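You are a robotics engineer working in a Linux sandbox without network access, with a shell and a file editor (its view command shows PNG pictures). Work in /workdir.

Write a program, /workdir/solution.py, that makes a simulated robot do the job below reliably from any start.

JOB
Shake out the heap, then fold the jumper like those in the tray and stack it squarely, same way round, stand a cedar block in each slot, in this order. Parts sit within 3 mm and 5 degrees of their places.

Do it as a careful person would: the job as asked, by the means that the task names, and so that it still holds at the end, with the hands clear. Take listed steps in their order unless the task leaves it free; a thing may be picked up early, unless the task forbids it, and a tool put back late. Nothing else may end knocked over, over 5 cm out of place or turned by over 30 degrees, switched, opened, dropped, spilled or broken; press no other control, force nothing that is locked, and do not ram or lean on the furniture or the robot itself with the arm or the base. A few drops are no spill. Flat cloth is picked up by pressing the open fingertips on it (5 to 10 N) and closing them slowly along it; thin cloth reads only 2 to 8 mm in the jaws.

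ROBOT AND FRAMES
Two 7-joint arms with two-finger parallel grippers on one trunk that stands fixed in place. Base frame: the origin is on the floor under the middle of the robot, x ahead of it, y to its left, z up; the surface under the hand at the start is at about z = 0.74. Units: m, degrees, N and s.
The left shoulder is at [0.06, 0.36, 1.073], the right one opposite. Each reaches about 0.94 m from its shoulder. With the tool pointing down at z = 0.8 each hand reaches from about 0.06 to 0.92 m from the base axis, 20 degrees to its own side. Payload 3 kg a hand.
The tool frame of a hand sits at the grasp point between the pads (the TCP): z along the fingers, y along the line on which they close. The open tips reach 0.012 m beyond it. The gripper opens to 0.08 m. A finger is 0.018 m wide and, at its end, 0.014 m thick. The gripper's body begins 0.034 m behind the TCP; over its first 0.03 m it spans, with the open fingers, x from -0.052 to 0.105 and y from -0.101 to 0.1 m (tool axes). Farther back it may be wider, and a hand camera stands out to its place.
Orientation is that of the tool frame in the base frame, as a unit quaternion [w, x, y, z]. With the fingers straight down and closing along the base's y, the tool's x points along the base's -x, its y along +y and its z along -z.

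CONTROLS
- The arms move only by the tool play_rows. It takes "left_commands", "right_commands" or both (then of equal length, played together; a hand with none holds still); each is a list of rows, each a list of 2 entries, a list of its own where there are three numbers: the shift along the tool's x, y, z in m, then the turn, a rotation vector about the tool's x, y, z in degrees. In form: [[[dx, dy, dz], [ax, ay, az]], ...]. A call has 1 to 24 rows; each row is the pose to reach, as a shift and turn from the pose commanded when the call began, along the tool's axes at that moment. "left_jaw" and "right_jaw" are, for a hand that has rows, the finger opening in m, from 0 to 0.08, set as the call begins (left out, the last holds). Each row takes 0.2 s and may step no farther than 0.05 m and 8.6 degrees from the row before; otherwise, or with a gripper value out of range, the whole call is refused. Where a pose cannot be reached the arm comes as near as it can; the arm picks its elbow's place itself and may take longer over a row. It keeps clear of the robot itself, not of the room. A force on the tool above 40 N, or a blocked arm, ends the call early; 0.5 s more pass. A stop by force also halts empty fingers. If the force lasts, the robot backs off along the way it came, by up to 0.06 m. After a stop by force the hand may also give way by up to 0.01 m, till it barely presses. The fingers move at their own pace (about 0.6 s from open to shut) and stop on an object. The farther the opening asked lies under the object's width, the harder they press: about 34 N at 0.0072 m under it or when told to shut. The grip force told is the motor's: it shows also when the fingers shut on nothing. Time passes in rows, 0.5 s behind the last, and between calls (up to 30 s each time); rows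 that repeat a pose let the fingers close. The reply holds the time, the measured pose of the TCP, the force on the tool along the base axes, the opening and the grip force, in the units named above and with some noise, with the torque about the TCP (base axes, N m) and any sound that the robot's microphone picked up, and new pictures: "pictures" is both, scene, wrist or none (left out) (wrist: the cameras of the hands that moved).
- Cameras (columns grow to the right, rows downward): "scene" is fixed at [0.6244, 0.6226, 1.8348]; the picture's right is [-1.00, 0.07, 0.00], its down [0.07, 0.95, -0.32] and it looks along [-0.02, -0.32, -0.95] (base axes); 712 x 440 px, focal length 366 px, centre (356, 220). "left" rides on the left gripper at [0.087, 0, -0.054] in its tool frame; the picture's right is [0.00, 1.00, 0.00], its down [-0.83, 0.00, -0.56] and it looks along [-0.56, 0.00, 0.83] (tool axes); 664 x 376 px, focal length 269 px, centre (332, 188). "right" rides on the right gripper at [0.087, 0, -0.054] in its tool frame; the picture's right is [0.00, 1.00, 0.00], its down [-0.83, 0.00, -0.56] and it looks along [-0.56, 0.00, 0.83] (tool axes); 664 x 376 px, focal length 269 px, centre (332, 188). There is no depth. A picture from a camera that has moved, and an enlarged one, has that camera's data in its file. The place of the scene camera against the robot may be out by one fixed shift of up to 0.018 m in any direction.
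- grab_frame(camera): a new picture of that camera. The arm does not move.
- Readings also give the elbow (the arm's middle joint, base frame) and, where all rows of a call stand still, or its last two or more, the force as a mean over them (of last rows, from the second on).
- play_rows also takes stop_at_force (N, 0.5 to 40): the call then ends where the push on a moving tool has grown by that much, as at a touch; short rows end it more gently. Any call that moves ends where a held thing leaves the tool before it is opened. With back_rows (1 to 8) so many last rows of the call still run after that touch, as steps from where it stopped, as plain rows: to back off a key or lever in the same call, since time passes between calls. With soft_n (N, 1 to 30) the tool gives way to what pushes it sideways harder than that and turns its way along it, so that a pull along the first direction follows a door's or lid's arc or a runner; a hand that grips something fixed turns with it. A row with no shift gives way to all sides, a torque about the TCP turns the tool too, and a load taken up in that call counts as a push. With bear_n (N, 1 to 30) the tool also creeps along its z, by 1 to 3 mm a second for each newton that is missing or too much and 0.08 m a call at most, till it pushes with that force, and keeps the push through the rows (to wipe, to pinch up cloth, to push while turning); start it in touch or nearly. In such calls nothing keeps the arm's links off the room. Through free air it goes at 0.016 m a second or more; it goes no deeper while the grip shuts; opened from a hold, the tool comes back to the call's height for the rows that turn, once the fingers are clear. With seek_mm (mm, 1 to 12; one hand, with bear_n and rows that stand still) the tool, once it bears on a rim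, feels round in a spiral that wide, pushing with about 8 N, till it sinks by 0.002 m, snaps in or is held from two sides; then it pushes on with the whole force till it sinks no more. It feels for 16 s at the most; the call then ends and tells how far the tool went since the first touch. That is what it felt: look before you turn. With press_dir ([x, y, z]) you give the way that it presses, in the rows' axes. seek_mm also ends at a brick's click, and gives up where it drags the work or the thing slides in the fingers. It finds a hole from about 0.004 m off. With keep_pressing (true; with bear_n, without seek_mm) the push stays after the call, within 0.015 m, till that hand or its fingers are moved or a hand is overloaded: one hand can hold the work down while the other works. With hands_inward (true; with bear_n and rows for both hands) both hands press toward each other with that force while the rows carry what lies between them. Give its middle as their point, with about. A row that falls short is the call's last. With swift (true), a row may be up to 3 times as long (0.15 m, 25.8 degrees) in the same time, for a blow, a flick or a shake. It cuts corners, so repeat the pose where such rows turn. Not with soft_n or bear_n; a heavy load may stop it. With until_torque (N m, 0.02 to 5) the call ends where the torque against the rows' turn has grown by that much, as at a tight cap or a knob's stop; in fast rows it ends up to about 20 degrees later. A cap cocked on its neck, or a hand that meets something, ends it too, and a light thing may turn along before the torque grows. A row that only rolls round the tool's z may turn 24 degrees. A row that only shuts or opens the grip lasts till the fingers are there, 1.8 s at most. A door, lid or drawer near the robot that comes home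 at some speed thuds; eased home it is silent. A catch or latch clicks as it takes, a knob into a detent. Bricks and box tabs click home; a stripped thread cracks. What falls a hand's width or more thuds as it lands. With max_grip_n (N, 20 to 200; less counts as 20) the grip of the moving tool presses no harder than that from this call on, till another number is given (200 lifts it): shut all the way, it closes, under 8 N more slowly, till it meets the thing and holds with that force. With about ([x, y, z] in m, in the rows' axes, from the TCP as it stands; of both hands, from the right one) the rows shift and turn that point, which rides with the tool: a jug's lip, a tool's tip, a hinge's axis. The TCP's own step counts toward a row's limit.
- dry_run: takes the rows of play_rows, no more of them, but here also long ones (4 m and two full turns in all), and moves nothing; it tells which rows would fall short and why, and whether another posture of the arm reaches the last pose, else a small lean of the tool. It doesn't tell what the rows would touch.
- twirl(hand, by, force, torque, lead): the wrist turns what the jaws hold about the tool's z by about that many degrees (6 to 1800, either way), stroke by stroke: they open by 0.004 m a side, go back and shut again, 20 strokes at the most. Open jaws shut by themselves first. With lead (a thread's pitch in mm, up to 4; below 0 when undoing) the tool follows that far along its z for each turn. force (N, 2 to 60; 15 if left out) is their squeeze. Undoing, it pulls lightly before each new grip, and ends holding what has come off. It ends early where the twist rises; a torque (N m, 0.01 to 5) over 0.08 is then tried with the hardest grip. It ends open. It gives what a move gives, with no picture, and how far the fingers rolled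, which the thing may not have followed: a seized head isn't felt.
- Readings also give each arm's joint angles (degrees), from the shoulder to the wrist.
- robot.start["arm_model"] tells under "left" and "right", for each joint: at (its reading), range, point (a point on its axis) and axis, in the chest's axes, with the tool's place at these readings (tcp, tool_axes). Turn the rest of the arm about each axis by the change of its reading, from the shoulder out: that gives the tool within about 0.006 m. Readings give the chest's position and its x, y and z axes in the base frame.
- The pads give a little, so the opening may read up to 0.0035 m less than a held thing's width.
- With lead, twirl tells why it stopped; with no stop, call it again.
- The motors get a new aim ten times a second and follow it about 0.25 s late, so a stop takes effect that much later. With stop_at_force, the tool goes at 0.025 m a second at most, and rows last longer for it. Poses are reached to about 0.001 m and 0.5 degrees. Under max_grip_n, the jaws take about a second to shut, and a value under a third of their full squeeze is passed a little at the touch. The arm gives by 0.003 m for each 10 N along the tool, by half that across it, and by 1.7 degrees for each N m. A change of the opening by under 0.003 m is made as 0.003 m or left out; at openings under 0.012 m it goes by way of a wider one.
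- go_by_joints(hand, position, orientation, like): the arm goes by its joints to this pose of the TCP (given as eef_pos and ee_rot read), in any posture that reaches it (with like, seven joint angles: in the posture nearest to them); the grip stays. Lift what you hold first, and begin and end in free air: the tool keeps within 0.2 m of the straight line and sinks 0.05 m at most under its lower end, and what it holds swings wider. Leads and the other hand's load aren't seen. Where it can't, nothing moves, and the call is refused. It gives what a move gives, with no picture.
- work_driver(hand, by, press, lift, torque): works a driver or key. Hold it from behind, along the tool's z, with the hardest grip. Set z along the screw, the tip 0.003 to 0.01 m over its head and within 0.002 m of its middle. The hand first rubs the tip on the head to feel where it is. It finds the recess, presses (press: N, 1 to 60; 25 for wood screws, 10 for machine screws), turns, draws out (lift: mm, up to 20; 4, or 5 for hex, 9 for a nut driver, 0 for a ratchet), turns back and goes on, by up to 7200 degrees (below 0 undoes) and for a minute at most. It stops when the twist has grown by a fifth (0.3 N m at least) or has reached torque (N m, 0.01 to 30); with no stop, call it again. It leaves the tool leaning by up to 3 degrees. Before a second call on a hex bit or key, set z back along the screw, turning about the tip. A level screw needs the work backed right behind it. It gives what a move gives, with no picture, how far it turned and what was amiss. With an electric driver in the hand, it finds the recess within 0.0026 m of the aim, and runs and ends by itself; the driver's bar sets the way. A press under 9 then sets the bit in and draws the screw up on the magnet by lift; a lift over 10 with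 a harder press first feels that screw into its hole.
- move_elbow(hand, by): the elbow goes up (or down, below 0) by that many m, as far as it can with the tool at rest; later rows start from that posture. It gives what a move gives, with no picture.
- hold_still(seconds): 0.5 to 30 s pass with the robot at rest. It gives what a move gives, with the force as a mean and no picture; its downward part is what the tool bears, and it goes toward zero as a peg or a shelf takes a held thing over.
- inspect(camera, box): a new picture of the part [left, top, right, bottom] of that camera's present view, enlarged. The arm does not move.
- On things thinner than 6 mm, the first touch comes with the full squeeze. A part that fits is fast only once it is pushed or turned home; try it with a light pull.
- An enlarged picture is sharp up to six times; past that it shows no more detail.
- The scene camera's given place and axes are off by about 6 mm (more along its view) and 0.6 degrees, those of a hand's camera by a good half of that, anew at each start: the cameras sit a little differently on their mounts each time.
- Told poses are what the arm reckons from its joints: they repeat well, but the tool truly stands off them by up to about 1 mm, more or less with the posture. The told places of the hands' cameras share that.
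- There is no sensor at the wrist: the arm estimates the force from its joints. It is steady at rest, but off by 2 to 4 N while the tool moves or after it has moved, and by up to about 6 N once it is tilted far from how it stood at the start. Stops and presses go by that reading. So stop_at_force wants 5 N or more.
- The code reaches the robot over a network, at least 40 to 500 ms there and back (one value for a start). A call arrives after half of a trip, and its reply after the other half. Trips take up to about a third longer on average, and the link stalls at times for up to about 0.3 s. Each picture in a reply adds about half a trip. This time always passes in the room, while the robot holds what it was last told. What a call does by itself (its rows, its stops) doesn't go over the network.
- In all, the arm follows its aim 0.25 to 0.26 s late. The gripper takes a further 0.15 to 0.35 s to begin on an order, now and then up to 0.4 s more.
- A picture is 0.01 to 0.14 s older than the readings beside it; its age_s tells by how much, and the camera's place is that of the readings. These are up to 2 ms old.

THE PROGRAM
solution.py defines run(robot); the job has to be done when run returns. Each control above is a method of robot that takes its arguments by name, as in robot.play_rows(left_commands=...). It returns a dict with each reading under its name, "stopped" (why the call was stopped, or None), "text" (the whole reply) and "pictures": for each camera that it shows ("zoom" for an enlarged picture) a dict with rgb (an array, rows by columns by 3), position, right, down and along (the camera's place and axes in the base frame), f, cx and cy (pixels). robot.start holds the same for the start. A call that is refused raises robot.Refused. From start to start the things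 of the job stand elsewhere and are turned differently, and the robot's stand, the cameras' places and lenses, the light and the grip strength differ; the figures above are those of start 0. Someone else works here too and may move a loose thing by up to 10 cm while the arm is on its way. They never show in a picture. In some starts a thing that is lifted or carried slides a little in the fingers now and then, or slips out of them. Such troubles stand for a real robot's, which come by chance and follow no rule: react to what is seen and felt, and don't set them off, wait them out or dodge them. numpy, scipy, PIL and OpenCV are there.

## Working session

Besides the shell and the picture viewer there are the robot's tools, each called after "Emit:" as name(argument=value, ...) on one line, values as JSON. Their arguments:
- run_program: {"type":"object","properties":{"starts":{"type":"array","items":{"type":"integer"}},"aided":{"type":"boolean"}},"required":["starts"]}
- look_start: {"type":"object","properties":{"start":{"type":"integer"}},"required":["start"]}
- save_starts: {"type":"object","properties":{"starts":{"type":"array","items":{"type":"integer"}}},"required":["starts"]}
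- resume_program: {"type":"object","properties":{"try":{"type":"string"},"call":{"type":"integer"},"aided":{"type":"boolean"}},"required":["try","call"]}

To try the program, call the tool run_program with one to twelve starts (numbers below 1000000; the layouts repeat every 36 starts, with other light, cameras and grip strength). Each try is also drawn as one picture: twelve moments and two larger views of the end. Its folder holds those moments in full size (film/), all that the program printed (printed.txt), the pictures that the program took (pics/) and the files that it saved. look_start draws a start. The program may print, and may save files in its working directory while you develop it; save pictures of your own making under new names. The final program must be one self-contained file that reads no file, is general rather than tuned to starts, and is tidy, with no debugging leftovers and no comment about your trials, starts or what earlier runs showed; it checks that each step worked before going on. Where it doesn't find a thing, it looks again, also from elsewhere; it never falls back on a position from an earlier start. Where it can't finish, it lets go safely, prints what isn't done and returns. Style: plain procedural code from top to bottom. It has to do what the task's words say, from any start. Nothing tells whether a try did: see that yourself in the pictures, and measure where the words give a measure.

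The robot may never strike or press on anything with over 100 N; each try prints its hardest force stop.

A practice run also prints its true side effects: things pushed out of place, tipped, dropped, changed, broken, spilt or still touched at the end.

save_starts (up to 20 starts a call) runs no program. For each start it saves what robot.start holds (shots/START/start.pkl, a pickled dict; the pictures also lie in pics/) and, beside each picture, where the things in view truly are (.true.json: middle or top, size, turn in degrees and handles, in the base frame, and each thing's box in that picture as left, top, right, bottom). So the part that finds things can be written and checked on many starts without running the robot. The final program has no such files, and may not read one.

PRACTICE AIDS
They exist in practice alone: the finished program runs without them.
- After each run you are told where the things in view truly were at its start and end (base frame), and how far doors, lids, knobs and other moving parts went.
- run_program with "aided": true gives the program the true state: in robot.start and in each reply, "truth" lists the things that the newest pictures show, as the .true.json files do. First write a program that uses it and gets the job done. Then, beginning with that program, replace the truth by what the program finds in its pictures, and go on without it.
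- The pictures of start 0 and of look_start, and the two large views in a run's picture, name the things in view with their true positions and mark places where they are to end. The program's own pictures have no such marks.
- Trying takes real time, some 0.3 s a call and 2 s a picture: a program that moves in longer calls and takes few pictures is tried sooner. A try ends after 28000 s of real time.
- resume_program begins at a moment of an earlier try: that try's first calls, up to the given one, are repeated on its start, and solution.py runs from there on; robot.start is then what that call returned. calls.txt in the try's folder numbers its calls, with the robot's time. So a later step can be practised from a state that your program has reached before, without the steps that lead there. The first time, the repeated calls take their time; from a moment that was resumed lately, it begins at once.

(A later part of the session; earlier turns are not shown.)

View /workdir/view/a.png

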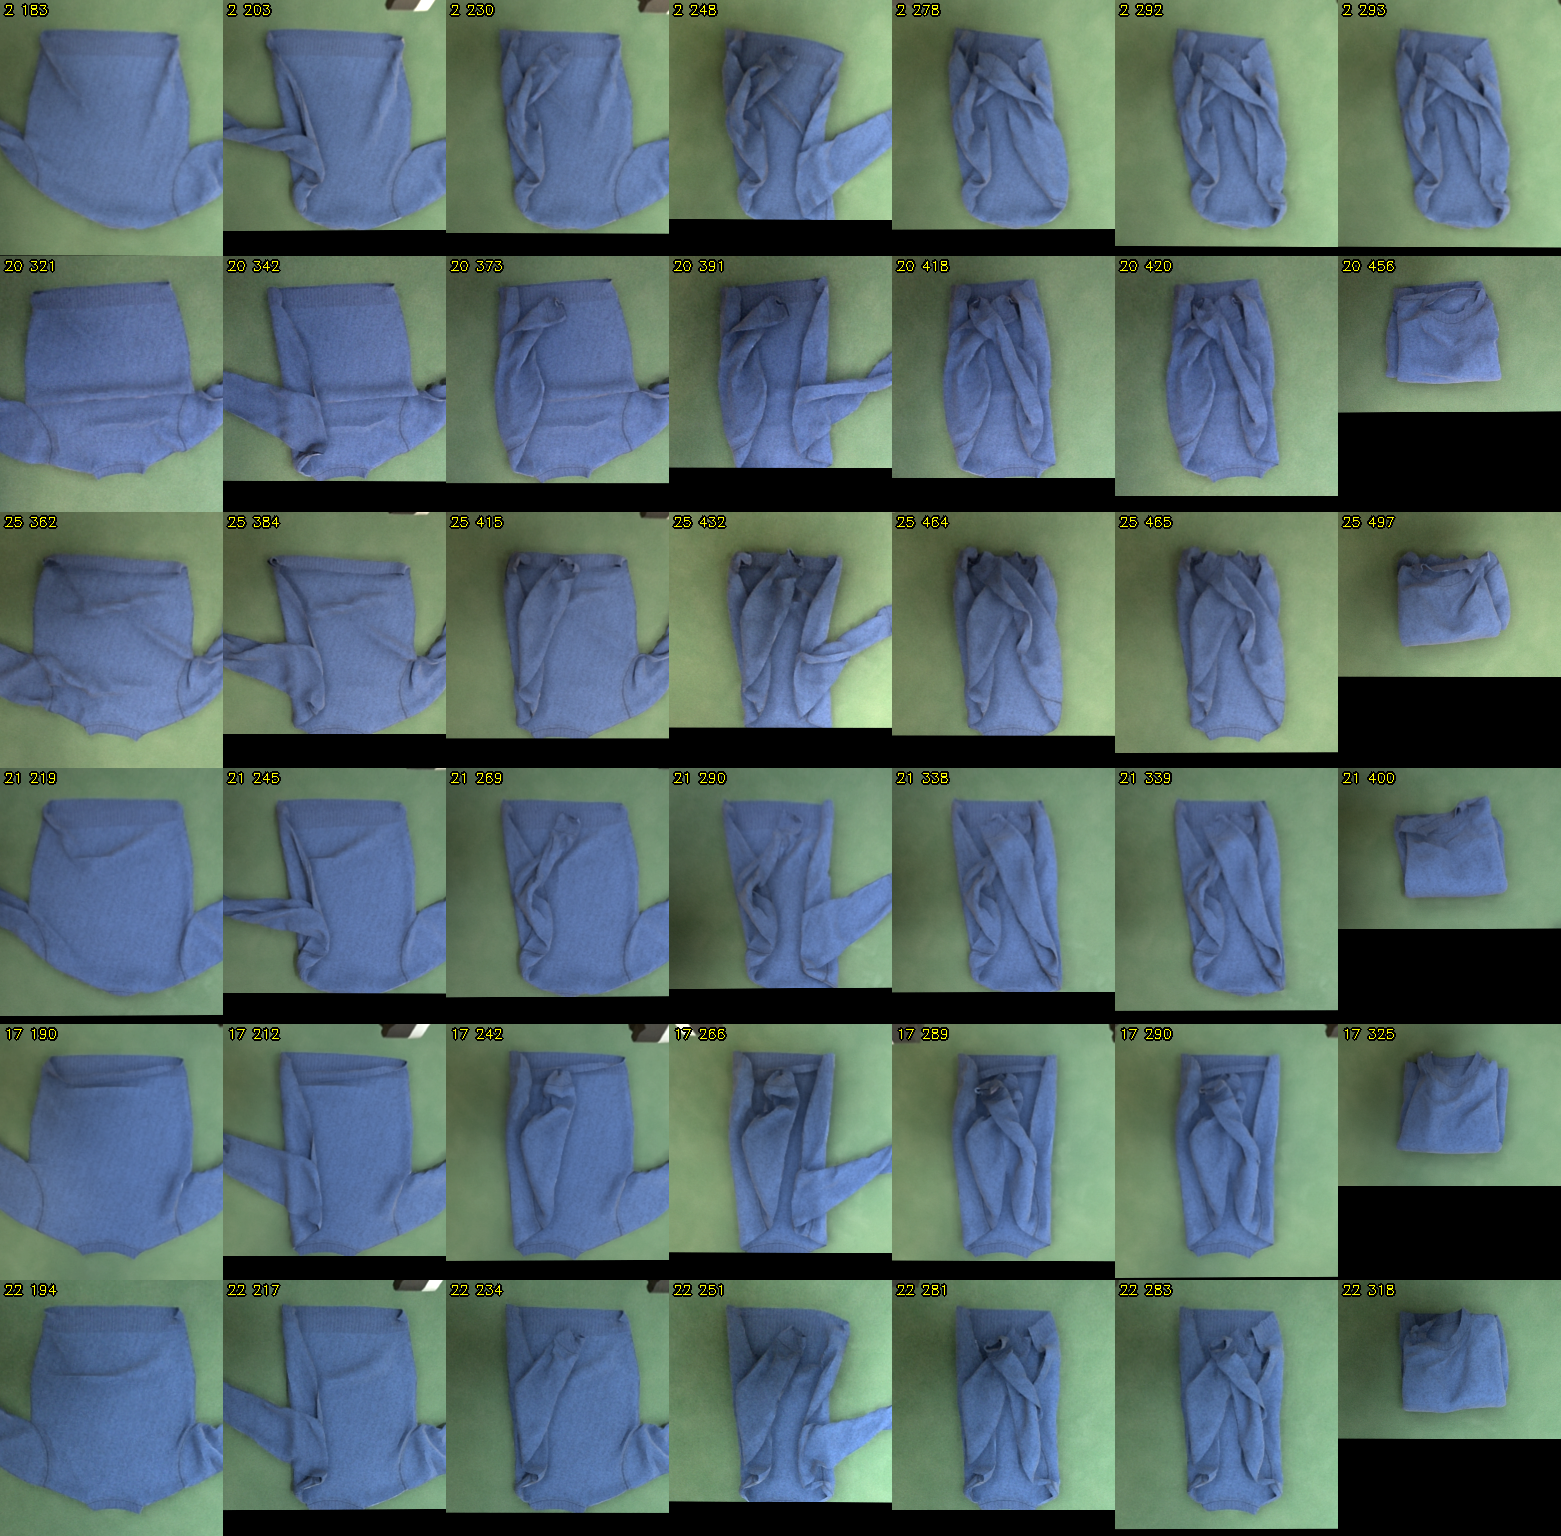

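```bash
cd /workdir && ls && ls src dev && wc -l src/*.py && cat dev/mk.sh dev/b.sh && cat src/core.py
```

```text
dev
pics
runs
shots
solution.py
src
start0
tmp
view
dev:
b.sh
build.py
cv.py
dry.py
exp10.py
exp11.py
exp12.py
exp3.py
exp4.py
exp5.py
exp6.py
exp7.py
exp8.py
exp9.py
exp_common.py
fake.py
lib0.py
lint.py
logs.sh
mk.sh
mont.py
pick.py
sheet.py
snaps.py
tr.sh
vis.py

src:
blocks.py
blockvision.py
cloth.py
clothvision.py
core.py
main.py
survey.py
tray.py
  229 src/blocks.py
   80 src/blockvision.py
  523 src/cloth.py
  131 src/clothvision.py
  388 src/core.py
   34 src/main.py
   85 src/survey.py
   81 src/tray.py
 1551 total
#!/bin/bash
cd /workdir; dev/b.sh src/clothvision.py src/cloth.py src/blockvision.py src/blocks.py dev/exp_common.py dev/$1.py src/main.py; python3 dev/lint.py
#!/bin/bash
cd /workdir; python3 dev/build.py src/core.py src/tray.py src/survey.py "$@"
from itertools import product

import cv2
import numpy as np
from scipy import ndimage
from scipy.optimize import least_squares
from scipy.spatial.transform import Rotation

HANDS = ("left", "right")
SIDE = {"left": 1.0, "right": -1.0}
OTHER = {"left": "right", "right": "left"}
SHOULDER = {"left": np.array([0.06, 0.36, 1.073]), "right": np.array([0.06, -0.36, 1.073])}
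ARM_SPAN = (0.235, 0.697)               # shoulder to wrist: nearly folded, nearly straight
TABLE = 0.74
TOUCH = TABLE + 0.012                   # the TCP with the fingertips on the table
CAMERA_ON_HAND = np.array([0.087, 0.0, -0.054])
HAND_BODY = np.array([[x, side * y, -0.034] for x, y in ((-0.052, 0.05), (-0.025, 0.1), (0.025, 0.1), (0.105, 0.05))
                      for side in (-1, 1)])
CELL = 0.002                            # the mesh of a map of the table
FINGERS_DOWN = Rotation.from_matrix(np.diag([-1.0, 1.0, -1.0]))

STATE = {}                              # the robot, its last reply and what has been measured


class Trouble(Exception):
    """A step did not work."""


class Missed(Trouble):
    """The fingers shut on nothing."""


def attempt(step, *arguments):
    """Runs a step that may fail without harm; tells whether it worked."""
    try:
        step(*arguments)
        return True
    except Trouble as trouble:
        log("attempt", step.__name__, trouble)  # dev
        return False


def insist(step, *arguments):
    """Runs a step, and up to three times more if the fingers miss."""
    for _ in range(3):
        try:
            return step(*arguments)
        except Missed:
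            log("missed", step.__name__)  # dev
            continue
    return step(*arguments)


# ---------------------------------------------------------------- poses
# A pose is [x, y, z, yaw, lean x, lean y]. Yaw is the way the hand's camera faces; the jaws
# close across it. The lean points where the fingers point, its length is the tilt in degrees.

def unit(v):
    v = np.asarray(v, float)
    return v / np.maximum(np.linalg.norm(v, axis=-1, keepdims=True), 1e-9)


def heading(degrees):
    return np.array([np.cos(np.radians(degrees)), np.sin(np.radians(degrees))])


def bearing(v):
    return float(np.degrees(np.arctan2(v[1], v[0])))


def across(v):
    return np.array([-v[1], v[0]])


def wrap(angle, period=360.0):
    return (angle + period / 2) % period - period / 2


def make_pose(xy, z, yaw=0.0, lean=(0.0, 0.0)):
    return np.array([xy[0], xy[1], z, yaw, lean[0], lean[1]], float)


def shifted(pose, dx=0.0, dy=0.0, dz=0.0):
    return pose + np.array([dx, dy, dz, 0.0, 0.0, 0.0])


def at_height(pose, z):
    return shifted(pose, dz=z - pose[2])


def rotation(poses):
    yaw, x, y = np.asarray(poses)[..., 3:].T
    lean = Rotation.from_rotvec(np.array([y, -x, 0 * x]).T, degrees=True)
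    return lean * Rotation.from_rotvec(np.array([0 * x, 0 * x, yaw]).T, degrees=True) * FINGERS_DOWN


def reading(hand, name):
    return np.array(STATE["reply"][hand + "_" + name], float)


def tool_turn(hand):
    return Rotation.from_quat(np.roll(reading(hand, "ee_rot"), -1))


def pose_of(hand):
    axes = tool_turn(hand).as_matrix()
    lean = unit(axes[:2, 2]) * np.degrees(np.arccos(np.clip(-axes[2, 2], -1, 1)))
    upright = Rotation.from_rotvec([-lean[1], lean[0], 0.0], degrees=True).as_matrix() @ axes
    last = STATE["yaw"][hand]
    position = reading(hand, "eef_pos")
    return make_pose(position, position[2], last + wrap(bearing(-upright[:2, 0]) - last), lean)


def stretch(hand, poses):
    """How far the wrist is from the shoulder with the tool at these poses."""
    tilt = np.radians(np.linalg.norm(poses[..., 4:], axis=-1, keepdims=True))
    fingers = np.concatenate([unit(poses[..., 4:]) * np.sin(tilt), -np.cos(tilt)], -1)
    flange = poses[..., :3] - 0.207 * fingers - SHOULDER[hand]
    along = (flange * fingers).sum(-1)
    return np.hypot(along, np.linalg.norm(flange - along[..., None] * fingers, axis=-1) - 0.088)


def overreach(hand, poses):
    """How far these poses lie outside of what the arm can reach."""
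    span = stretch(hand, np.asarray(poses))
    return np.maximum(np.maximum(span - ARM_SPAN[1], ARM_SPAN[0] - span), 0.0)


def within_reach(hand, poses, way=None):
    """The poses, leaned out or in (or along a given way) as far as the arm needs."""
    flat = np.atleast_2d(poses)
    outward = unit(flat[:, :2] - SHOULDER[hand][:2])
    way = outward if way is None else unit(way) * np.sign(outward @ way + 1e-9)[:, None]
    way = way * np.where(stretch(hand, flat) < ARM_SPAN[0], -1.0, 1.0)[:, None]
    tilts = np.arange(0.0, 80.0, 0.5)
    tried = np.repeat(flat[:, None], len(tilts), 1)
    tried[..., 4:] += way[:, None] * tilts[:, None]
    best = np.argmin(overreach(hand, tried) + 1e-4 * tilts, axis=1)
    return tried[np.arange(len(flat)), best].reshape(np.shape(poses))


def body_height(pose):
    """The height of the lowest corner of the gripper's body."""
    return pose[2] + rotation(pose).apply(HAND_BODY)[:, 2].min()


def wrist_room(hand, xy, yaw):
    """Degrees left before the wrist's last joint meets its stop."""
    middle = bearing(np.asarray(xy[:2]) - SHOULDER[hand][:2]) - 45.0 * SIDE[hand]
    return 164.0 - abs(yaw - middle)


def jaw_yaws(hand, xy, closing, near=0.0):
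    """The yaws at which the jaws close along this line, the nearest to a preferred yaw first."""
    options = [wrap(bearing(closing) - 90.0, 180.0) + 180.0 * k for k in (-1, 0, 1)]
    return sorted((y for y in options if wrist_room(hand, xy, y) > 20), key=lambda y: abs(y - near))


def tool_at(hand, angles):
    """The place and the axes of the tool at these joint angles."""
    model = STATE["robot"].start["arm_model"][hand]
    place, axes = np.array(model["tcp"]), np.array(model["tool_axes"]).T
    turns = np.array(model["axis"]) * (np.asarray(angles) - model["at"])[:, None]
    for point, turn in zip(model["point"][::-1], Rotation.from_rotvec(turns, degrees=True).as_matrix()[::-1]):
        place, axes = point + turn @ (place - point), turn @ axes
    return place + [0.0, 0.0, SHOULDER[hand][2]], axes


def easy_posture(hand, pose):
    """Joint angles for this pose with the elbow up and in one plane with the fingers."""
    facing = bearing(pose[:2] - SHOULDER[hand][:2])
    guess = np.array([-SIDE[hand] * facing, 20, 0, 110, 0, 45, SIDE[hand] * (pose[3] - facing)])
    wanted = rotation(pose).as_matrix()

    def misfit(angles):
        place, axes = tool_at(hand, angles)
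        return np.r_[1000 * (place - pose[:3]), 100 * (axes - wanted).ravel(),
                     0.1 * angles[4], 0.05 * angles[2], 0.002 * (angles - guess)]

    return least_squares(misfit, guess, method="lm", max_nfev=200).x


# ---------------------------------------------------------------- moving

def call(control, **arguments):
    """Calls one of the robot's controls and keeps its reply."""
    try:
        reply = getattr(STATE["robot"], control)(**arguments)
    except STATE["robot"].Refused as refusal:
        raise Trouble("the robot refuses: %s" % refusal) from None
    STATE["reply"] = {**STATE["reply"], "pictures": {}, **reply}
    return reply


def play(paths, jaw=None, **options):
    """One call: a list of poses for each hand, one a row; None keeps the hand where it is."""
    for hand, path in paths.items():
        origin, back = reading(hand, "eef_pos"), tool_turn(hand).inv()
        options[hand + "_commands"] = [
            [[0.0] * 3, [0.0] * 3] if pose is None else
            [back.apply(pose[:3] - origin).tolist(),
             (back * rotation(pose)).as_rotvec(degrees=True).tolist()] for pose in path]
        if jaw and hand in jaw:
            options[hand + "_jaw"] = float(jaw[hand])
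    reply = call("play_rows", **options)
    for hand in paths:
        STATE["yaw"][hand] = unwound_yaw(hand)
    trace(paths, options)  # dev
    return reply


def unwound_yaw(hand):
    """The hand's yaw, counted on the turn that the wrist is on."""
    STATE["yaw"][hand] = bearing(reading(hand, "eef_pos") - SHOULDER[hand]) - 45.0 * SIDE[hand]
    return pose_of(hand)[3]


def between(poses, places):
    return np.stack([np.interp(places, np.arange(len(poses)), column) for column in poses.T], -1)


def plan(goals, step):
    """Evenly paced rows through each hand's poses, and for each row how many it has passed."""
    legs = max(len(poses) for poses in goals.values())
    fine = np.linspace(0, legs, 30 * legs + 1)
    ways = {hand: within_reach(hand, between(np.array([pose_of(hand)] + list(poses)), fine))
            for hand, poses in goals.items()}
    cost = np.full(len(fine) - 1, 1e-6)
    for hand, way in ways.items():
        way[0] = pose_of(hand)
        turns = rotation(way)
        cost = np.maximum(cost, np.linalg.norm(np.diff(way[:, :3], axis=0), axis=1) / step)
        cost = np.maximum(cost, np.degrees((turns[:-1].inv() * turns[1:]).magnitude()) / 7.6)
    total = np.r_[0.0, np.cumsum(cost)]
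    marks = np.linspace(0, total[-1], int(np.ceil(total[-1])) + 1)[1:]
    places = np.interp(marks, total, np.arange(len(total)))
    return {hand: between(way, places) for hand, way in ways.items()}, (places / 30).astype(int)


def arrived(hand, pose):
    turn = np.degrees((tool_turn(hand).inv() * rotation(pose)).magnitude())
    return np.linalg.norm(reading(hand, "eef_pos") - pose[:3]) < 0.007 and turn < 4.0


def move(goals, step=0.045, hold=0, jaw=None, **options):
    """Takes each hand through its poses, in step with the other; a touch that is asked for ends the move."""
    goals = {hand: list(np.atleast_2d(poses)) for hand, poses in goals.items()}
    setbacks = 0
    while True:
        paths, passed = plan(goals, step)
        last = len(passed) + hold <= 24
        count = len(passed) if last else min(24, (len(passed) + 1) // 2)
        part = {h: list(path[:count]) + [path[-1]] * (hold * last) for h, path in paths.items()}
        asked = {name: value for name, value in options.items() if last or name != "pictures"}
        reply = play(part, jaw, **asked)
        if reply["stopped"]:
            if "stop_at_force" in options:
                return reply
            raise Trouble(reply["stopped"].split(";")[0])
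        if all(arrived(hand, path[-1]) for hand, path in part.items()):
            if last:
                return reply
            done = passed[count - 1]
        else:
            setbacks += 1
            if setbacks > 3:
                raise Trouble("an arm cannot follow its way")
            gaps = sum(np.linalg.norm(paths[h][:count, :3] - pose_of(h)[:3], axis=1) for h in paths)
            done = passed[np.argmin(gaps)]
        goals = {hand: poses[min(done, len(poses) - 1):] for hand, poses in goals.items()}


def swing(hand, pose):
    """Takes a hand to this pose by its joints, and the arm into an easy posture."""
    call("go_by_joints", hand=hand, position=pose[:3].tolist(),
         orientation=np.roll(rotation(pose).as_quat(), 1).tolist(), like=easy_posture(hand, pose).tolist())
    STATE["yaw"][hand] = unwound_yaw(hand)
    trace({hand: []}, {"goal": np.round(pose, 3).tolist()})  # dev


def travel(hand, pose):
    """Takes a hand up from the table and through free air to this pose."""
    if pose_of(hand)[2] < 0.895:
        move({hand: at_height(pose_of(hand), 0.91)})
    pose = within_reach(hand, pose)
    if not (attempt(swing, hand, pose) and arrived(hand, pose)):
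        move({hand: pose})


def set_jaws(jaw, rows=1, **options):
    return play({hand: [None] * rows for hand in jaw}, jaw, **options)


def arc(start, end, rise, count=12):
    """Poses on a bow from start to end."""
    angles = np.pi * np.arange(1, count + 1) / count
    shares = 0.5 * angles / np.pi + 0.25 * (1 - np.cos(angles))
    return [shifted(start + (end - start) * s, dz=rise * np.sin(a)) for s, a in zip(shares, angles)]


def rest_pose(hand):
    return make_pose((0.40, STATE["middle"] + 0.5 * SIDE[hand]), 1.1)


# ---------------------------------------------------------------- looking

def project(picture, points):
    d = np.asarray(points, float) - picture["position"]
    depth = np.maximum(d @ picture["along"], 1e-3)
    return np.stack([picture["cx"] + picture["f"] * (d @ picture["right"]) / depth,
                     picture["cy"] + picture["f"] * (d @ picture["down"]) / depth], -1)


def sample(picture, image, points):
    """What an image of this picture's size holds at these points in the room; 0 outside it."""
    u, v = np.moveaxis(project(picture, points) - 0.5, -1, 0)
    return ndimage.map_coordinates(np.asarray(image, np.float32), [v, u], order=1, output=float)


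def in_view(picture, points):
    """Whether these points show in a hand's picture, clear of its border and of the fingers."""
    u, v = np.moveaxis(project(picture, points), -1, 0)
    height, width = picture["rgb"].shape[:2]
    return (u > 4) & (u < width - 4) & (v > 4) & (v < 0.67 * height)


def corrected(picture, mount):
    """The picture with its camera shifted (m) and turned (radians) on its mount."""
    axes = np.array([picture["right"], picture["down"], picture["along"]])
    right, down, along = Rotation.from_rotvec(mount[3:]).as_matrix().T @ axes
    return dict(picture, position=picture["position"] + mount[:3] @ axes, right=right, down=down, along=along)


def grid(centre, half, z, cell):
    xs = centre[0] + np.arange(-half[0], half[0], cell)
    ys = centre[1] + np.arange(-half[1], half[1], cell)
    x, y = np.meshgrid(xs, ys, indexing="ij")
    return np.stack([x, y, np.full_like(x, z)], -1)


def log_colours(picture):
    return np.moveaxis(np.log(cv2.GaussianBlur(picture["rgb"].astype(np.float32), (0, 0), 0.8) + 4.0), -1, 0)


def log_grey(picture):
    return np.log(picture["rgb"].astype(np.float32).sum(-1) + 10.0)


def is_blue(picture):
    r, g, b = log_colours(picture)
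    return np.minimum(b - g, 0.5 * (b - r)) > 0.07


def is_green(picture):
    r, g, b = log_colours(picture)
    return (g - r > 0.03) & (g - b > 0.0)


def redness(picture):
    r, g, b = log_colours(picture)
    return r - 1.5 * g + 0.5 * b


def view_pose(hand, xy, height, yaw=0.0):
    """A pose from which the hand's camera sees this place from above, clear of the fingers."""
    poses = []
    for pitch in range(-24, 40, 2):
        pose = make_pose((0, 0), 0, yaw, heading(yaw) * pitch)
        back = heading(yaw) * height * np.tan(np.radians(pitch + 24))
        pose[:3] = np.r_[np.asarray(xy[:2]) - back, TABLE + height] - rotation(pose).apply(CAMERA_ON_HAND)
        poses.append(pose)
    return poses[np.argmin(overreach(hand, poses))]


def picture_of(hand):
    """The hand's picture at this moment."""
    if hand not in STATE["reply"]["pictures"]:
        call("grab_frame", camera=hand)
    return corrected(STATE["reply"]["pictures"][hand], STATE["mount"][hand])


def look(hand, xy, height, yaw=0.0):
    """A picture of this place from above."""
    pose = view_pose(hand, xy, height, yaw)
    above = at_height(pose_of(hand), max(pose_of(hand)[2], min(pose[2], 0.92)))
    move({hand: [above, pose]}, hold=1, jaw={hand: 0.08}, pictures="wrist")
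    snap(picture_of(hand))  # dev
    return picture_of(hand)
```

```bash
cd /workdir && cat src/cloth.py
```

```text
# ---------------------------------------------------------------- handling cloth

def tip_pose(hand, xy, floor, yaw, lean=0.0):
    """The pose with both fingertips on a place, leaned along the hand's heading as far as the arm needs."""
    pose = within_reach(hand, make_pose(xy, floor + 0.012, yaw, heading(yaw) * lean), heading(yaw))
    tilt = np.radians(np.linalg.norm(pose[4:]))
    return shifted(pose, *(-0.012 * np.sin(tilt) * unit(pose[4:])), 0.012 * (np.cos(tilt) - 1) + 0.009 * np.sin(tilt))


def lay_pose(hand, xy, floor, yaw, lean=(0.0, 0.0)):
    """The pose with the fingertips over a place, high enough for the body of a leaning gripper."""
    pose = within_reach(hand, make_pose(xy, floor + 0.012, yaw, lean))
    return shifted(pose, dz=max(TABLE + 0.012 - body_height(pose), 0.0))


def strain(hand, pose):
    """How badly a pose on the table suits the arm, counted in degrees of lean."""
    return np.linalg.norm(pose[4:]) + 3000 * (overreach(hand, pose) + max(TABLE + 0.005 - body_height(pose), 0.0))


def best_pinch(hands, xy, closing, slack, near=0.0, ends=()):
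    """The hand and the pose that pinch best at a place, closing near a line; the first hand is preferred."""
    choices = []
    for hand in hands:
        onward = max([strain(hand, lay_pose(hand, end, TABLE, 0.0)) for end in ends], default=0.0)
        for turn in range(-slack, slack + 1, 15):
            for yaw in jaw_yaws(hand, xy, heading(bearing(closing) + turn)):
                pose = tip_pose(hand, xy, TABLE, yaw)
                cost = strain(hand, pose) + 0.5 * onward + 0.4 * abs(turn) + 0.1 * abs(yaw - near)
                choices.append((cost + 10 * hands.index(hand), hand, pose))
    return min(choices, key=lambda choice: choice[0])[1:]


def park(hand):
    """Takes a hand out of the other's way."""
    if not arrived(hand, within_reach(hand, rest_pose(hand))):
        travel(hand, rest_pose(hand))


def come_over(goals):
    """Brings the hands over these poses; a hand that has none makes way."""
    if len(goals) == 1:
        park(OTHER[next(iter(goals))])
    middle = np.mean([pose[1] for pose in goals.values()])
    for hand in sorted(goals, key=lambda hand: SIDE[hand] * (pose_of(hand)[1] - middle)):
        travel(hand, shifted(goals[hand], dy=0.05 * SIDE[hand] * (len(goals) - 1), dz=0.16))


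def holds_cloth(hand):
    return 0.0009 < reading(hand, "width") < 0.022


def check_hold(hands):
    if not all(holds_cloth(hand) for hand in hands):
        raise Trouble("the cloth has slipped from the fingers")


def let_go(hands, opening=0.03):
    """Opens the fingers and lifts them off the cloth."""
    set_jaws(dict.fromkeys(hands, opening))
    aside = 0.06 * (len(hands) - 1) * (pose_of("left")[1] - pose_of("right")[1] < 0.2)
    move({hand: [shifted(pose_of(hand), dz=0.05), shifted(pose_of(hand), dy=aside * SIDE[hand], dz=0.05 + aside)]
          for hand in hands}, step=0.02)


def pinch(goals, opening, thickness=0.003):
    """Presses the open fingertips on the cloth at these poses and shuts them along it."""
    move({hand: [shifted(pose, dz=0.06), shifted(pose, dz=thickness + 0.005)] for hand, pose in goals.items()},
         jaw=dict.fromkeys(goals, opening))
    for _ in range(5):
        play({hand: [None] * 4 for hand in goals}, bear_n=7)
        if all(reading(hand, "ft_force")[2] > 4 or pose_of(hand)[2] < goals[hand][2] + 0.002 for hand in goals):
            break
    astride = all(pose_of(hand)[2] < goals[hand][2] + 0.001 for hand in goals)
    for _ in range(4):
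        if not set_jaws(dict.fromkeys(goals, 0.0), rows=3, bear_n=2 if astride else 7)["stopped"]:
            break
    log("pinch", {h: (pose_of(h) - goals[h])[:3] for h in goals}, [reading(h, "width") for h in goals])  # dev
    if not all(holds_cloth(hand) for hand in goals):
        let_go(goals, opening)
        raise Missed("no cloth is between the pads")


def lay_over(paths, opening):
    """Lays the pinched cloth over along these ways and lets go of it."""
    attempt(move, paths, 0.035, 1)
    try:
        check_hold(paths)
    finally:
        let_go(paths, opening)


def carry(start, closing, end, rise, turn=0.0):
    """Pinches the cloth with one hand and lays it over to another place, turned as far as the wrist allows."""
    hand, grip = best_pinch(HANDS, start, closing, 45, -turn / 2, [end])
    yaw = [yaw for yaw in grip[3] + turn * np.linspace(0, 1, 7) if yaw == grip[3] or wrist_room(hand, end, yaw) > 20][-1]
    come_over({hand: grip})
    pinch({hand: grip}, 0.03)
    lay_over({hand: arc(grip, lay_pose(hand, end, TABLE + 0.012, yaw), rise)}, 0.025)


def see_jumper(spot, height):
    """The map of the jumper from a new picture of this place."""
    park("right")
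    return cloth_map(look("left", spot, height), spot)


# ---------------------------------------------------------------- shaking the jumper out
# Hung by its cuffs the jumper doubles over at the armpits. It is laid down so, and then
# opened by its hem: that leaves it on its face, with the collar toward the robot.

HALF_CHEST = 0.147
SLEEVE = 0.2                            # from the armpit to where the cuff is pinched


def choose_bench():
    """Sets the place on the bare table where both hands can work on the jumper."""
    x, y = STATE["tray"][:2]
    STATE["middle"] = y + np.interp(y, [-0.71, -0.65, -0.38, -0.28, -0.16, -0.06], [0.6, 0.54, 0.54, 0.44, 0.44, 0.4])
    STATE["bench"] = np.array([max(0.52 - 0.4 * max(STATE["middle"] - 0.18, 0.0), x + 0.03), STATE["middle"]])


def find_jumper(spot):
    """The map of the jumper; it is sought at this place first, then all over the table."""
    places = [spot] + [STATE["home"][:2] + offset for offset in ((0.3, 0.75), (0.1, 0.7), (0.3, 0.35), (0.05, 0.35))]
    for place in places:
        try:
            cloth = see_jumper(place, 0.5)
        except Trouble:
            continue
        middle = covered(cloth).mean(0)
        return cloth if np.linalg.norm(middle - place) < 0.12 else see_jumper(middle, 0.5)
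    raise Trouble("the jumper is not to be seen")


def take_end(spot, side):
    """Pinches the end that sticks out to one side with the left hand; gives the yaw at which its far edge faces right."""
    cloth = find_jumper(spot)
    end, way = cloth_tip(cloth, np.array([0.0, side]))
    bunched = np.linalg.norm(end - covered(cloth).mean(0)) < 0.2
    if bunched:
        cloth = see_jumper((end + covered(cloth).mean(0)) / 2, 0.27)
        end, way = cloth_tip(cloth, np.array([0.0, side]))
    grip = best_pinch(["left"], end, across(way) if bunched else way, 60, 80.0 if bunched else 0.0)[1]
    come_over({"left": grip})
    pinch({"left": grip}, 0.05 if bunched else 0.03, 0.01 if bunched else 0.004)
    log("end", end, bearing(way), grip)  # dev
    return np.clip(wrap(grip[3] - bearing(way) + 90 * side - 30) - 60, -110, 45)


def drape(yaw, again):
    """Lifts the jumper clear by the left hand and trails it over the table; gives its far end, which is a cuff.
    If the jumper spans its full width, the left hand holds the other."""
    y = max(STATE["middle"], STATE["tray"][1] + 0.44 + 0.06 * again)
    low = pose_of("left")
    high = make_pose((0.5, max(y - 0.22, -0.22)), 1.55, yaw)
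    move({"left": [at_height(low, 0.9), at_height(0.75 * low + 0.25 * high, 1.2), high]}, hold=8)
    check_hold(["left"])
    move({"left": [shifted(high, dy=0.04, dz=-0.11), make_pose((0.5, y + 0.07), 1.3, yaw),
                   make_pose((0.5, y + 0.36), 1.08, yaw)]}, step=0.04)
    check_hold(["left"])
    spot = high[:2] + [0.0, 0.05]
    end, way = cloth_tip(cloth_map(look("right", spot, 0.35), spot), np.array([0.0, -1.0]))
    log("far end", end - STATE["bench"], bearing(way), thing("blue jumper"))  # dev
    if end[1] > high[1] + 0.135:
        raise Trouble("the left hand holds no cuff")
    return end, way


def take_cuff(end, way, again):
    """Pinches the trailing cuff with the right hand; gives the yaw at which its sleeve hangs untwisted."""
    grip = best_pinch(["right"], end, way, 45, 0.0 if again else 180.0)[1]
    travel("right", shifted(grip, dz=0.16))
    insist(pinch, {"right": grip}, 0.03)
    return 0.0 if again else np.clip(wrap(grip[3] - bearing(way) - 180.0) - 10, 0, 135)


def put_down():
    """Lays whatever cloth the hands still hold down on the bench, and frees both. From the left hand
    alone it goes down aslant, so that its lowest end, which is a cuff, stays out to the right."""
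    holding = [hand for hand in HANDS if holds_cloth(hand) and pose_of(hand)[2] > 0.8]
    aside = np.clip((pose_of("left")[1] - pose_of("right")[1]) / 2, 0.0, 0.25) * (len(holding) - 1)
    x, y = STATE["home"][:2]
    paths = {}
    for hand in HANDS:
        pose = pose_of(hand)
        end = np.r_[STATE["bench"] + [0.0, aside * SIDE[hand]], 0.8, pose[3:]]
        if hand not in holding:
            attempt(let_go, [hand], 0.05)
            attempt(park, hand)
        elif holding == ["left"]:
            paths[hand] = [at_height(pose, 1.35), make_pose((x - 0.03, max(y + 0.27, -0.2)), 1.4),
                           make_pose((x + 0.24, y + 0.78), 0.8)]
        else:
            paths[hand] = [at_height(pose, max(pose[2], 1.15)), at_height(end, 1.15), end]
    if holding:
        attempt(move, paths)
        attempt(let_go, holding, 0.05)


def shake_and_lay(yaws):
    """Shakes the jumper between the hands and draws it onto the table."""
    def by_cuffs(*steps):
        return {hand: [make_pose(STATE["bench"] + [ahead, SIDE[hand] * aside], z, yaws[hand]) for ahead, aside, z in steps]
                for hand in HANDS}

    move(by_cuffs((0.03, 0.28, 1.15), (0.03, 0.335, 1.2)))
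    play({hand: [shifted(pose_of(hand), dz=0.05 * k) for k in (1, 1, -1, -1, 1, 1, -1, -1, 0, 0, 0)] for hand in HANDS},
         swift=True)
    check_hold(HANDS)
    aside = np.clip(STATE["middle"] - STATE["tray"][1] - 0.16, 0.25, 0.32)
    ahead = np.sqrt(0.214 ** 2 - (aside - 0.15) ** 2)
    back = max(-0.26, 0.26 - STATE["bench"][0])
    move(by_cuffs((back, 0.335, 1.13)), hold=3)
    move(by_cuffs((back, 0.335, 1.095), (back + 0.16, 0.335, 0.995), (ahead - 0.02, aside + 0.005, 0.8), (ahead, aside, 0.768)),
         step=0.03)
    check_hold(HANDS)
    let_go(HANDS, 0.04)


def find_hem():
    """The map of the doubled jumper, the places of its hem and of its fold, and the hem's width."""
    cloth = see_jumper(STATE["bench"] - [0.05, 0.0], 0.5)
    corners = hem_corners(cloth)
    along = corners["left"] - corners["right"]
    hem = np.r_[(corners["left"] + corners["right"]) / 2, bearing(along) - 90]
    fold = far_fold(cloth, hem)
    width, depth = np.linalg.norm(along), own(hem, fold)[0]
    log("hem", hem, width, fold, depth, thing("blue jumper"))  # dev
    if not (0.2 < width < 0.31 and 0.17 < depth < 0.24 and abs(hem[2]) < 25 and abs(fold[2] - hem[2]) < 10):
        raise Trouble("the hem does not lie straight")
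    return cloth, hem, fold, width


def swing_sleeves(cloth, armpits, ahead):
    """Lays both sleeves out straight, with the cuffs ahead of the armpits (1) or behind them (-1)."""
    for side in (1.0, -1.0):
        cuff, way = cloth_tip(cloth, side * across(heading(armpits[2])))
        out = 0.16 if side > 0 else np.clip(armpits[1] - STATE["tray"][1] - 0.19 - HALF_CHEST, 0.065, 0.16)
        sleeve = np.array([ahead * np.sqrt(SLEEVE ** 2 - out ** 2), side * out])
        end = placed(armpits, sleeve + [0.0, side * HALF_CHEST])
        log("swing", own(armpits, cuff), bearing(way), own(armpits, end))  # dev
        insist(carry, cuff, way, end, STATE["v"]["rise"] * abs(sleeve[0]), wrap(armpits[2] + bearing(sleeve) - bearing(way)))


def turn_hem(high):
    """Turns the hem over to the far side, if need be so high that the body hangs; gives the armpits' place."""
    hem, fold, width = find_hem()[1:]
    grips, paths = {}, {}
    for hand in HANDS:
        v = SIDE[hand] * (width / 2 - 0.014)
        grips[hand] = best_pinch([hand], placed(hem, (0.006, v)), heading(hem[2]), 15, -90 * SIDE[hand])[1]
        end = lay_pose(hand, placed(hem, (2 * own(hem, fold)[0], v)), TABLE + 0.014, grips[hand][3])
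        paths[hand] = arc(grips[hand], end, 0.14)
        if high:
            paths[hand] = [lay_pose(hand, placed(hem, (u, v)), TABLE + height, end[3]) for u, height in
                           ((0.03, 0.1), (0.09, 0.2), (0.06, 0.35), (0.14, 0.31), (0.3, 0.16), (0.38, 0.06))] + [end]
    come_over(grips)
    pinch(grips, 0.045)
    lay_over(paths, 0.04)
    return np.r_[placed(fold, (0.018, 0.0)), (hem[2] + fold[2]) / 2]


def open_out(again):
    """Opens the doubled jumper; gives the place that it should then have. Where a shoulder may lie twisted,
    the body is hung from its hem, with the sleeves laid back so that they are not dragged."""
    cloth, _, fold, _ = find_hem()
    twisted = max(near_edge(cloth, fold, v) for v in (-0.17, 0.17)) > -0.05
    log("twisted", twisted)  # dev
    again = again or STATE["v"]["high"]  # dev
    if twisted or again:
        swing_sleeves(cloth, fold, -1.0)
        armpits = insist(turn_hem, True)
        swing_sleeves(see_jumper(armpits, 0.5), armpits, 1.0)
    else:
        armpits = insist(turn_hem, False)
    return np.r_[placed(armpits, (-0.136, 0.0)), armpits[2]]


def shake_out(spot, again):
    """Shakes the heap out and lays the jumper flat on its face; gives its place."""
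    side = -1.0
    for tries in range(STATE["v"]["tries"]):
        try:
            yaw = insist(take_end, spot, side)
            spot, side = STATE["bench"], -1.0
            cuff = drape(yaw + STATE["v"]["drape"], again)
            side = 1.0
            shake_and_lay({"left": yaw, "right": take_cuff(*cuff, again)})
            guess = open_out(again)
            place, shoulders, flanks = fit_body(see_jumper(placed(guess, (0.17, 0.0)), 0.5), guess)
            log("flat", place, own(guess, place), place[2] - guess[2], shoulders, flanks, thing("blue jumper"))  # dev
            if shoulders.max() < 0.008 + 0.001 * tries and flanks.max() < 0.012:
                seam = front_seam(look("left", placed(place, (0.04, 0.0)), 0.22), place, TABLE + 0.004, 0.02)
                log("seam", seam)  # dev
                if seam[0] < 0.012:
                    return place
                side = -1.0
        except Trouble as trouble:
            log("trouble", trouble)  # dev
            put_down()
        again = True
        if STATE["reply"]["t"] > STATE["v"]["time"]: break  # dev
    raise Trouble("the jumper does not come to lie flat")


# ---------------------------------------------------------------- folding

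CREASE = 0.087                          # of the side folds, from the jumper's middle line
APART = 0.064                           # of the two hands on folded cloth, from its middle line


def fold_flap(place, side, u, edge):
    """Folds the cloth's edge at this point in over the side crease."""
    start, end = placed(place, [(u, side * (edge - 0.005)), (u, side * min(2 * CREASE - edge + 0.003, 0.058))])
    carry(start, end - start, end, 0.035)


def fold_side(place, side):
    """Folds one side in: the shoulder, the hem's corner, then the sleeve across and down the back."""
    outward = side * across(heading(place[2]))
    insist(fold_flap, place, side, 0.1, 0.151)
    cloth = see_jumper(placed(place, (0.19, side * 0.08)), 0.42)
    cuff, way = cloth_tip(cloth, outward)
    u = max(np.arange(0.28, 0.335, 0.01), key=lambda u: edge_at(cloth, place, side, u) + 0.15 * u)
    log("side", own(place, cuff), bearing(way), u, edge_at(cloth, place, side, u), thing("blue jumper"))  # dev
    if CREASE + 0.012 < edge_at(cloth, place, side, u) < 0.16:
        attempt(insist, fold_flap, place, side, u, edge_at(cloth, place, side, u))
    for _ in range(3):
        u, v = STATE["v"]["cuff"]
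        attempt(carry, cuff, way, placed(place, (u, -side * v)), 0.12, side * 80.0)
        cloth = see_jumper(placed(place, (0.18, side * 0.03)), 0.42)
        if (side * own(place, covered(cloth))[:, 1]).max() < 0.14:
            return cloth
        cuff, way = cloth_tip(cloth, outward)
    raise Trouble("a sleeve does not stay folded in")


def tuck_in(cloth, place):
    """Folds in what still sticks out at the ends of the strip; gives its map."""
    for _ in range(3):
        edge, side, u = max((edge_at(cloth, place, side, u), side, u) for side in (1.0, -1.0)
                            for u in (0.04, 0.05, 0.06, 0.07, 0.27, 0.29, 0.31, 0.33))
        log("tuck", edge, side, u, np.round(1000 * widths(cloth, place, LENGTH)), thing("blue jumper"))  # dev
        if edge < CREASE + 0.016:
            break
        attempt(fold_flap, place, side, u, edge)
        cloth = see_jumper(placed(place, (0.17, 0.0)), 0.46)
    return cloth


def edge_grips(cloth, place, inset, dip):
    """Poses of both hands, side by side on the near edge of the folded cloth, with the jaws closing across it."""
    grips = {}
    for hand in HANDS:
        xy = placed(place, (near_edge(cloth, place, SIDE[hand] * APART) + inset, SIDE[hand] * APART))
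        options = [tip_pose(hand, xy, TABLE, place[2] - (90 - turn) * SIDE[hand], 15.0) for turn in (0, 15, 30, 45)]
        grips[hand] = options[np.argmin([strain(hand, pose) + 4 * k for k, pose in enumerate(options)])]
        grips[hand][4:] += dip * heading(place[2])
    return grips


def carried(hand, grip, start, goal, shift, floor, back=0.0):
    """A grip on folded cloth, moved from one place to another and along it, with the fingertips at a height."""
    lean = heading(goal[2] - 90 * SIDE[hand]) * 15.0 - heading(goal[2]) * back
    return lay_pose(hand, placed(goal, own(start, grip) + [shift, 0.0]), floor, grip[3] + goal[2] - start[2], lean)


def take_shoulders(place):
    """Pinches both corners at the collar end of the strip; gives the grips, the strip's place and its length."""
    cloth = see_jumper(placed(place, (0.17, 0.0)), 0.46)
    strip, length = middle_line(cloth, place[2])
    log("strip", own(place, strip), strip[2] - place[2], length, np.round(1000 * widths(cloth, strip, length)))  # dev
    if not 0.32 < length < 0.39 or abs(widths(cloth, strip, length) - 0.172).max() > 0.043:
        raise Trouble("the sides are not folded in neatly")
    grips = edge_grips(cloth, strip, 0.012, 6.0)
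    come_over(grips)
    pinch(grips, 0.045, 0.008)
    return grips, strip, length


def fold_in_half(grips, strip, length):
    """Lays the collar end of the strip over onto its hem."""
    ends = {hand: carried(hand, grip, strip, strip, length - 0.015 - 2 * own(strip, grip)[0], TABLE + 0.018)
            for hand, grip in grips.items()}
    lay_over({hand: arc(grips[hand], ends[hand], 0.12) for hand in HANDS}, 0.04)
    return np.r_[placed(strip, (0.75 * length, 0.0)), strip[2]]


def fold_jumper(place):
    """Folds the flat jumper as those in the tray are folded; gives its place."""
    fold_side(place, 1.0)
    tuck_in(fold_side(place, -1.0), place)
    return fold_in_half(*insist(take_shoulders, place))


# ---------------------------------------------------------------- stacking

def find_pile():
    park("left")
    pile = check_tray()[1]
    if pile is None:
        raise Trouble("the pile is not to be seen")
    STATE["pile"] = pile
    log("pile", pile, thing("folded jumper"))  # dev


def lift_by_fold(place):
    """Takes the folded jumper by the corners of its fold and lets it hang; gives the grips and its place."""
    cloth = see_jumper(place, 0.33)
    pack, size = box_around(covered(cloth), place[2])
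    fill = len(covered(cloth)) * CELL ** 2 / size.prod()
    log("pack", pack, size, fill, thing("blue jumper"))  # dev
    if size.min() < 0.15 or size.max() > 0.225 or fill < 0.78:
        raise Trouble("the folded jumper is not square")
    grips = edge_grips(cloth, pack, 0.018, 7.0)
    come_over(grips)
    pinch(grips, 0.056, 0.016)
    move({hand: [carried(hand, grip, pack, pack, shift, TABLE + height) for shift, height in
                 ((0.02, 0.08), (0.06, 0.17), (0.06, 0.3))] for hand, grip in grips.items()}, step=0.03)
    check_hold(HANDS)
    return grips, pack


def lay_on_pile(grips, pack):
    """Trails the hanging jumper across the pile, which turns a dangling cuff under, and lays it back from the far edge."""
    pile = STATE["pile"]
    back, ahead = np.interp(pile[0], [0.36, 0.43], [10.0, 0.0]), np.interp(pile[0], [0.36, 0.41], [0.012, 0.0])
    steps = ((0.06, 0.26, 0.0), (0.11, 0.2, 0.0), (0.174, 0.178, 0.0), (0.17, 0.153, 0.0), (0.128, 0.133, 0.0),
             (0.059, 0.073, 0.6), (-0.001, 0.01, 1.0))
    paths = {hand: [carried(hand, grip, pack, pile, shift + share * ahead, PILE_TOP + height, share * back)
                    for shift, height, share in steps] for hand, grip in grips.items()}
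    move({hand: path[0] for hand, path in paths.items()}, step=0.03, hold=4)
    call("grab_frame", camera="scene")  # dev
    check_hold(HANDS)
    move({hand: path[1:] for hand, path in paths.items()}, step=0.015, hold=1)
    check_hold(HANDS)
    let_go(HANDS, 0.045)


def stack_jumper(place):
    """Lays the folded jumper on the pile; a tray that only one hand can reach is slid nearer first."""
    if STATE["tray"][1] < -0.48:
        park("left")
        slide_tray(np.r_[STATE["tray"][0], -0.41, STATE["tray"][2]])
    find_pile()
    lay_on_pile(*insist(lift_by_fold, place))


def overhang(way):
    """How far the stack reaches beyond one edge of the pile, as seen from straight over that edge."""
    pile = STATE["pile"]
    picture = look("right", placed(pile, (PILE_HALF + 0.01) * way), 0.36)
    patches = blue_patches(picture, pile, (0.25, 0.25), PILE_TOP)
    if not patches:
        raise Trouble("the pile is not to be seen")
    return np.percentile(own(pile, patches[0][0]) @ way, 99.9) - PILE_HALF


def stack_faults(slack):
    """Looks at the jumper on the pile and tells what is amiss with it."""
    park("left")
    pile, top = STATE["pile"], PILE_TOP + 0.025
    picture = look("right", pile, 0.3)
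    seam, (along, aside) = front_seam(picture, np.r_[placed(pile, (0.08, 0.0)), pile[2] + 180], top, 0.035)
    shades = ndimage.gaussian_filter(sample(picture, log_grey(picture), placed(pile, grid((-0.02, 0.0), (0.055, 0.07), top, 0.001))), 2.0)
    creases = np.hypot(*np.gradient(shades)).mean()
    beyond = [overhang(heading(turn)) for turn in (0, 90, 180, 270)]
    log("stack", seam, along, aside, creases, beyond, thing("blue jumper"), thing("folded jumper"))  # dev
    faults = {"its collar does not show in the middle": seam < 0.008 or abs(aside) > 0.019 + slack or abs(along) > 0.025 + slack,
              "it is not smooth": creases > 0.021,
              "it reaches over the pile's edge": max(beyond) > 0.016 + slack}
    return [fault for fault, found in faults.items() if found]


def take_off_tray():
    """Lifts the jumper off the tray and sets it down on the bench."""
    park("left")
    patches = blue_patches(check_tray()[0], STATE["tray"], (0.3, 0.3), PILE_TOP)
    if not patches:
        raise Trouble("the jumper is not to be seen")
    grip = shifted(best_pinch(["right"], patches[0][0].mean(0) + [0.03, 0.0], (1.0, 0.0), 45, 90.0)[1], dz=PILE_TOP - TABLE)
    come_over({"right": grip})
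    pinch({"right": grip}, 0.04, 0.035)
    move({"right": [at_height(grip, 1.3), make_pose(STATE["bench"] - [0.0, 0.1], 1.3, grip[3])]})
    put_down()


def start_over():
    """Gets the jumper back onto the bare table and the tray out of its way."""
    put_down()
    for _ in range(3):
        if attempt(find_jumper, STATE["bench"]):
            break
        attempt(take_off_tray)
    return_tray()


def return_tray():
    if np.linalg.norm(STATE["tray"][:2] - STATE["home"][:2]) > 0.025:
        park("left")
        slide_tray(STATE["home"])


def fold_and_stack():
    """Shakes out, folds and stacks the jumper, anew if it does not turn out well; tells what is still amiss with it."""
    spot, faults = STATE["home"][:2] + [0.3, 0.74], None
    for rounds in range(STATE["v"]["rounds"]):
        if rounds:
            start_over()
        try:
            stack_jumper(fold_jumper(shake_out(spot, rounds > 0)))
            faults = stack_faults(0.002 * rounds)
        except Trouble as trouble:
            log("round trouble", trouble)  # dev
            faults = trouble
        log("round", rounds, faults)  # dev
        if not faults or STATE["reply"]["t"] > STATE["v"]["time"]:
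            break
        spot = STATE["bench"]
    if isinstance(faults, Trouble):
        raise faults
    return faults
```

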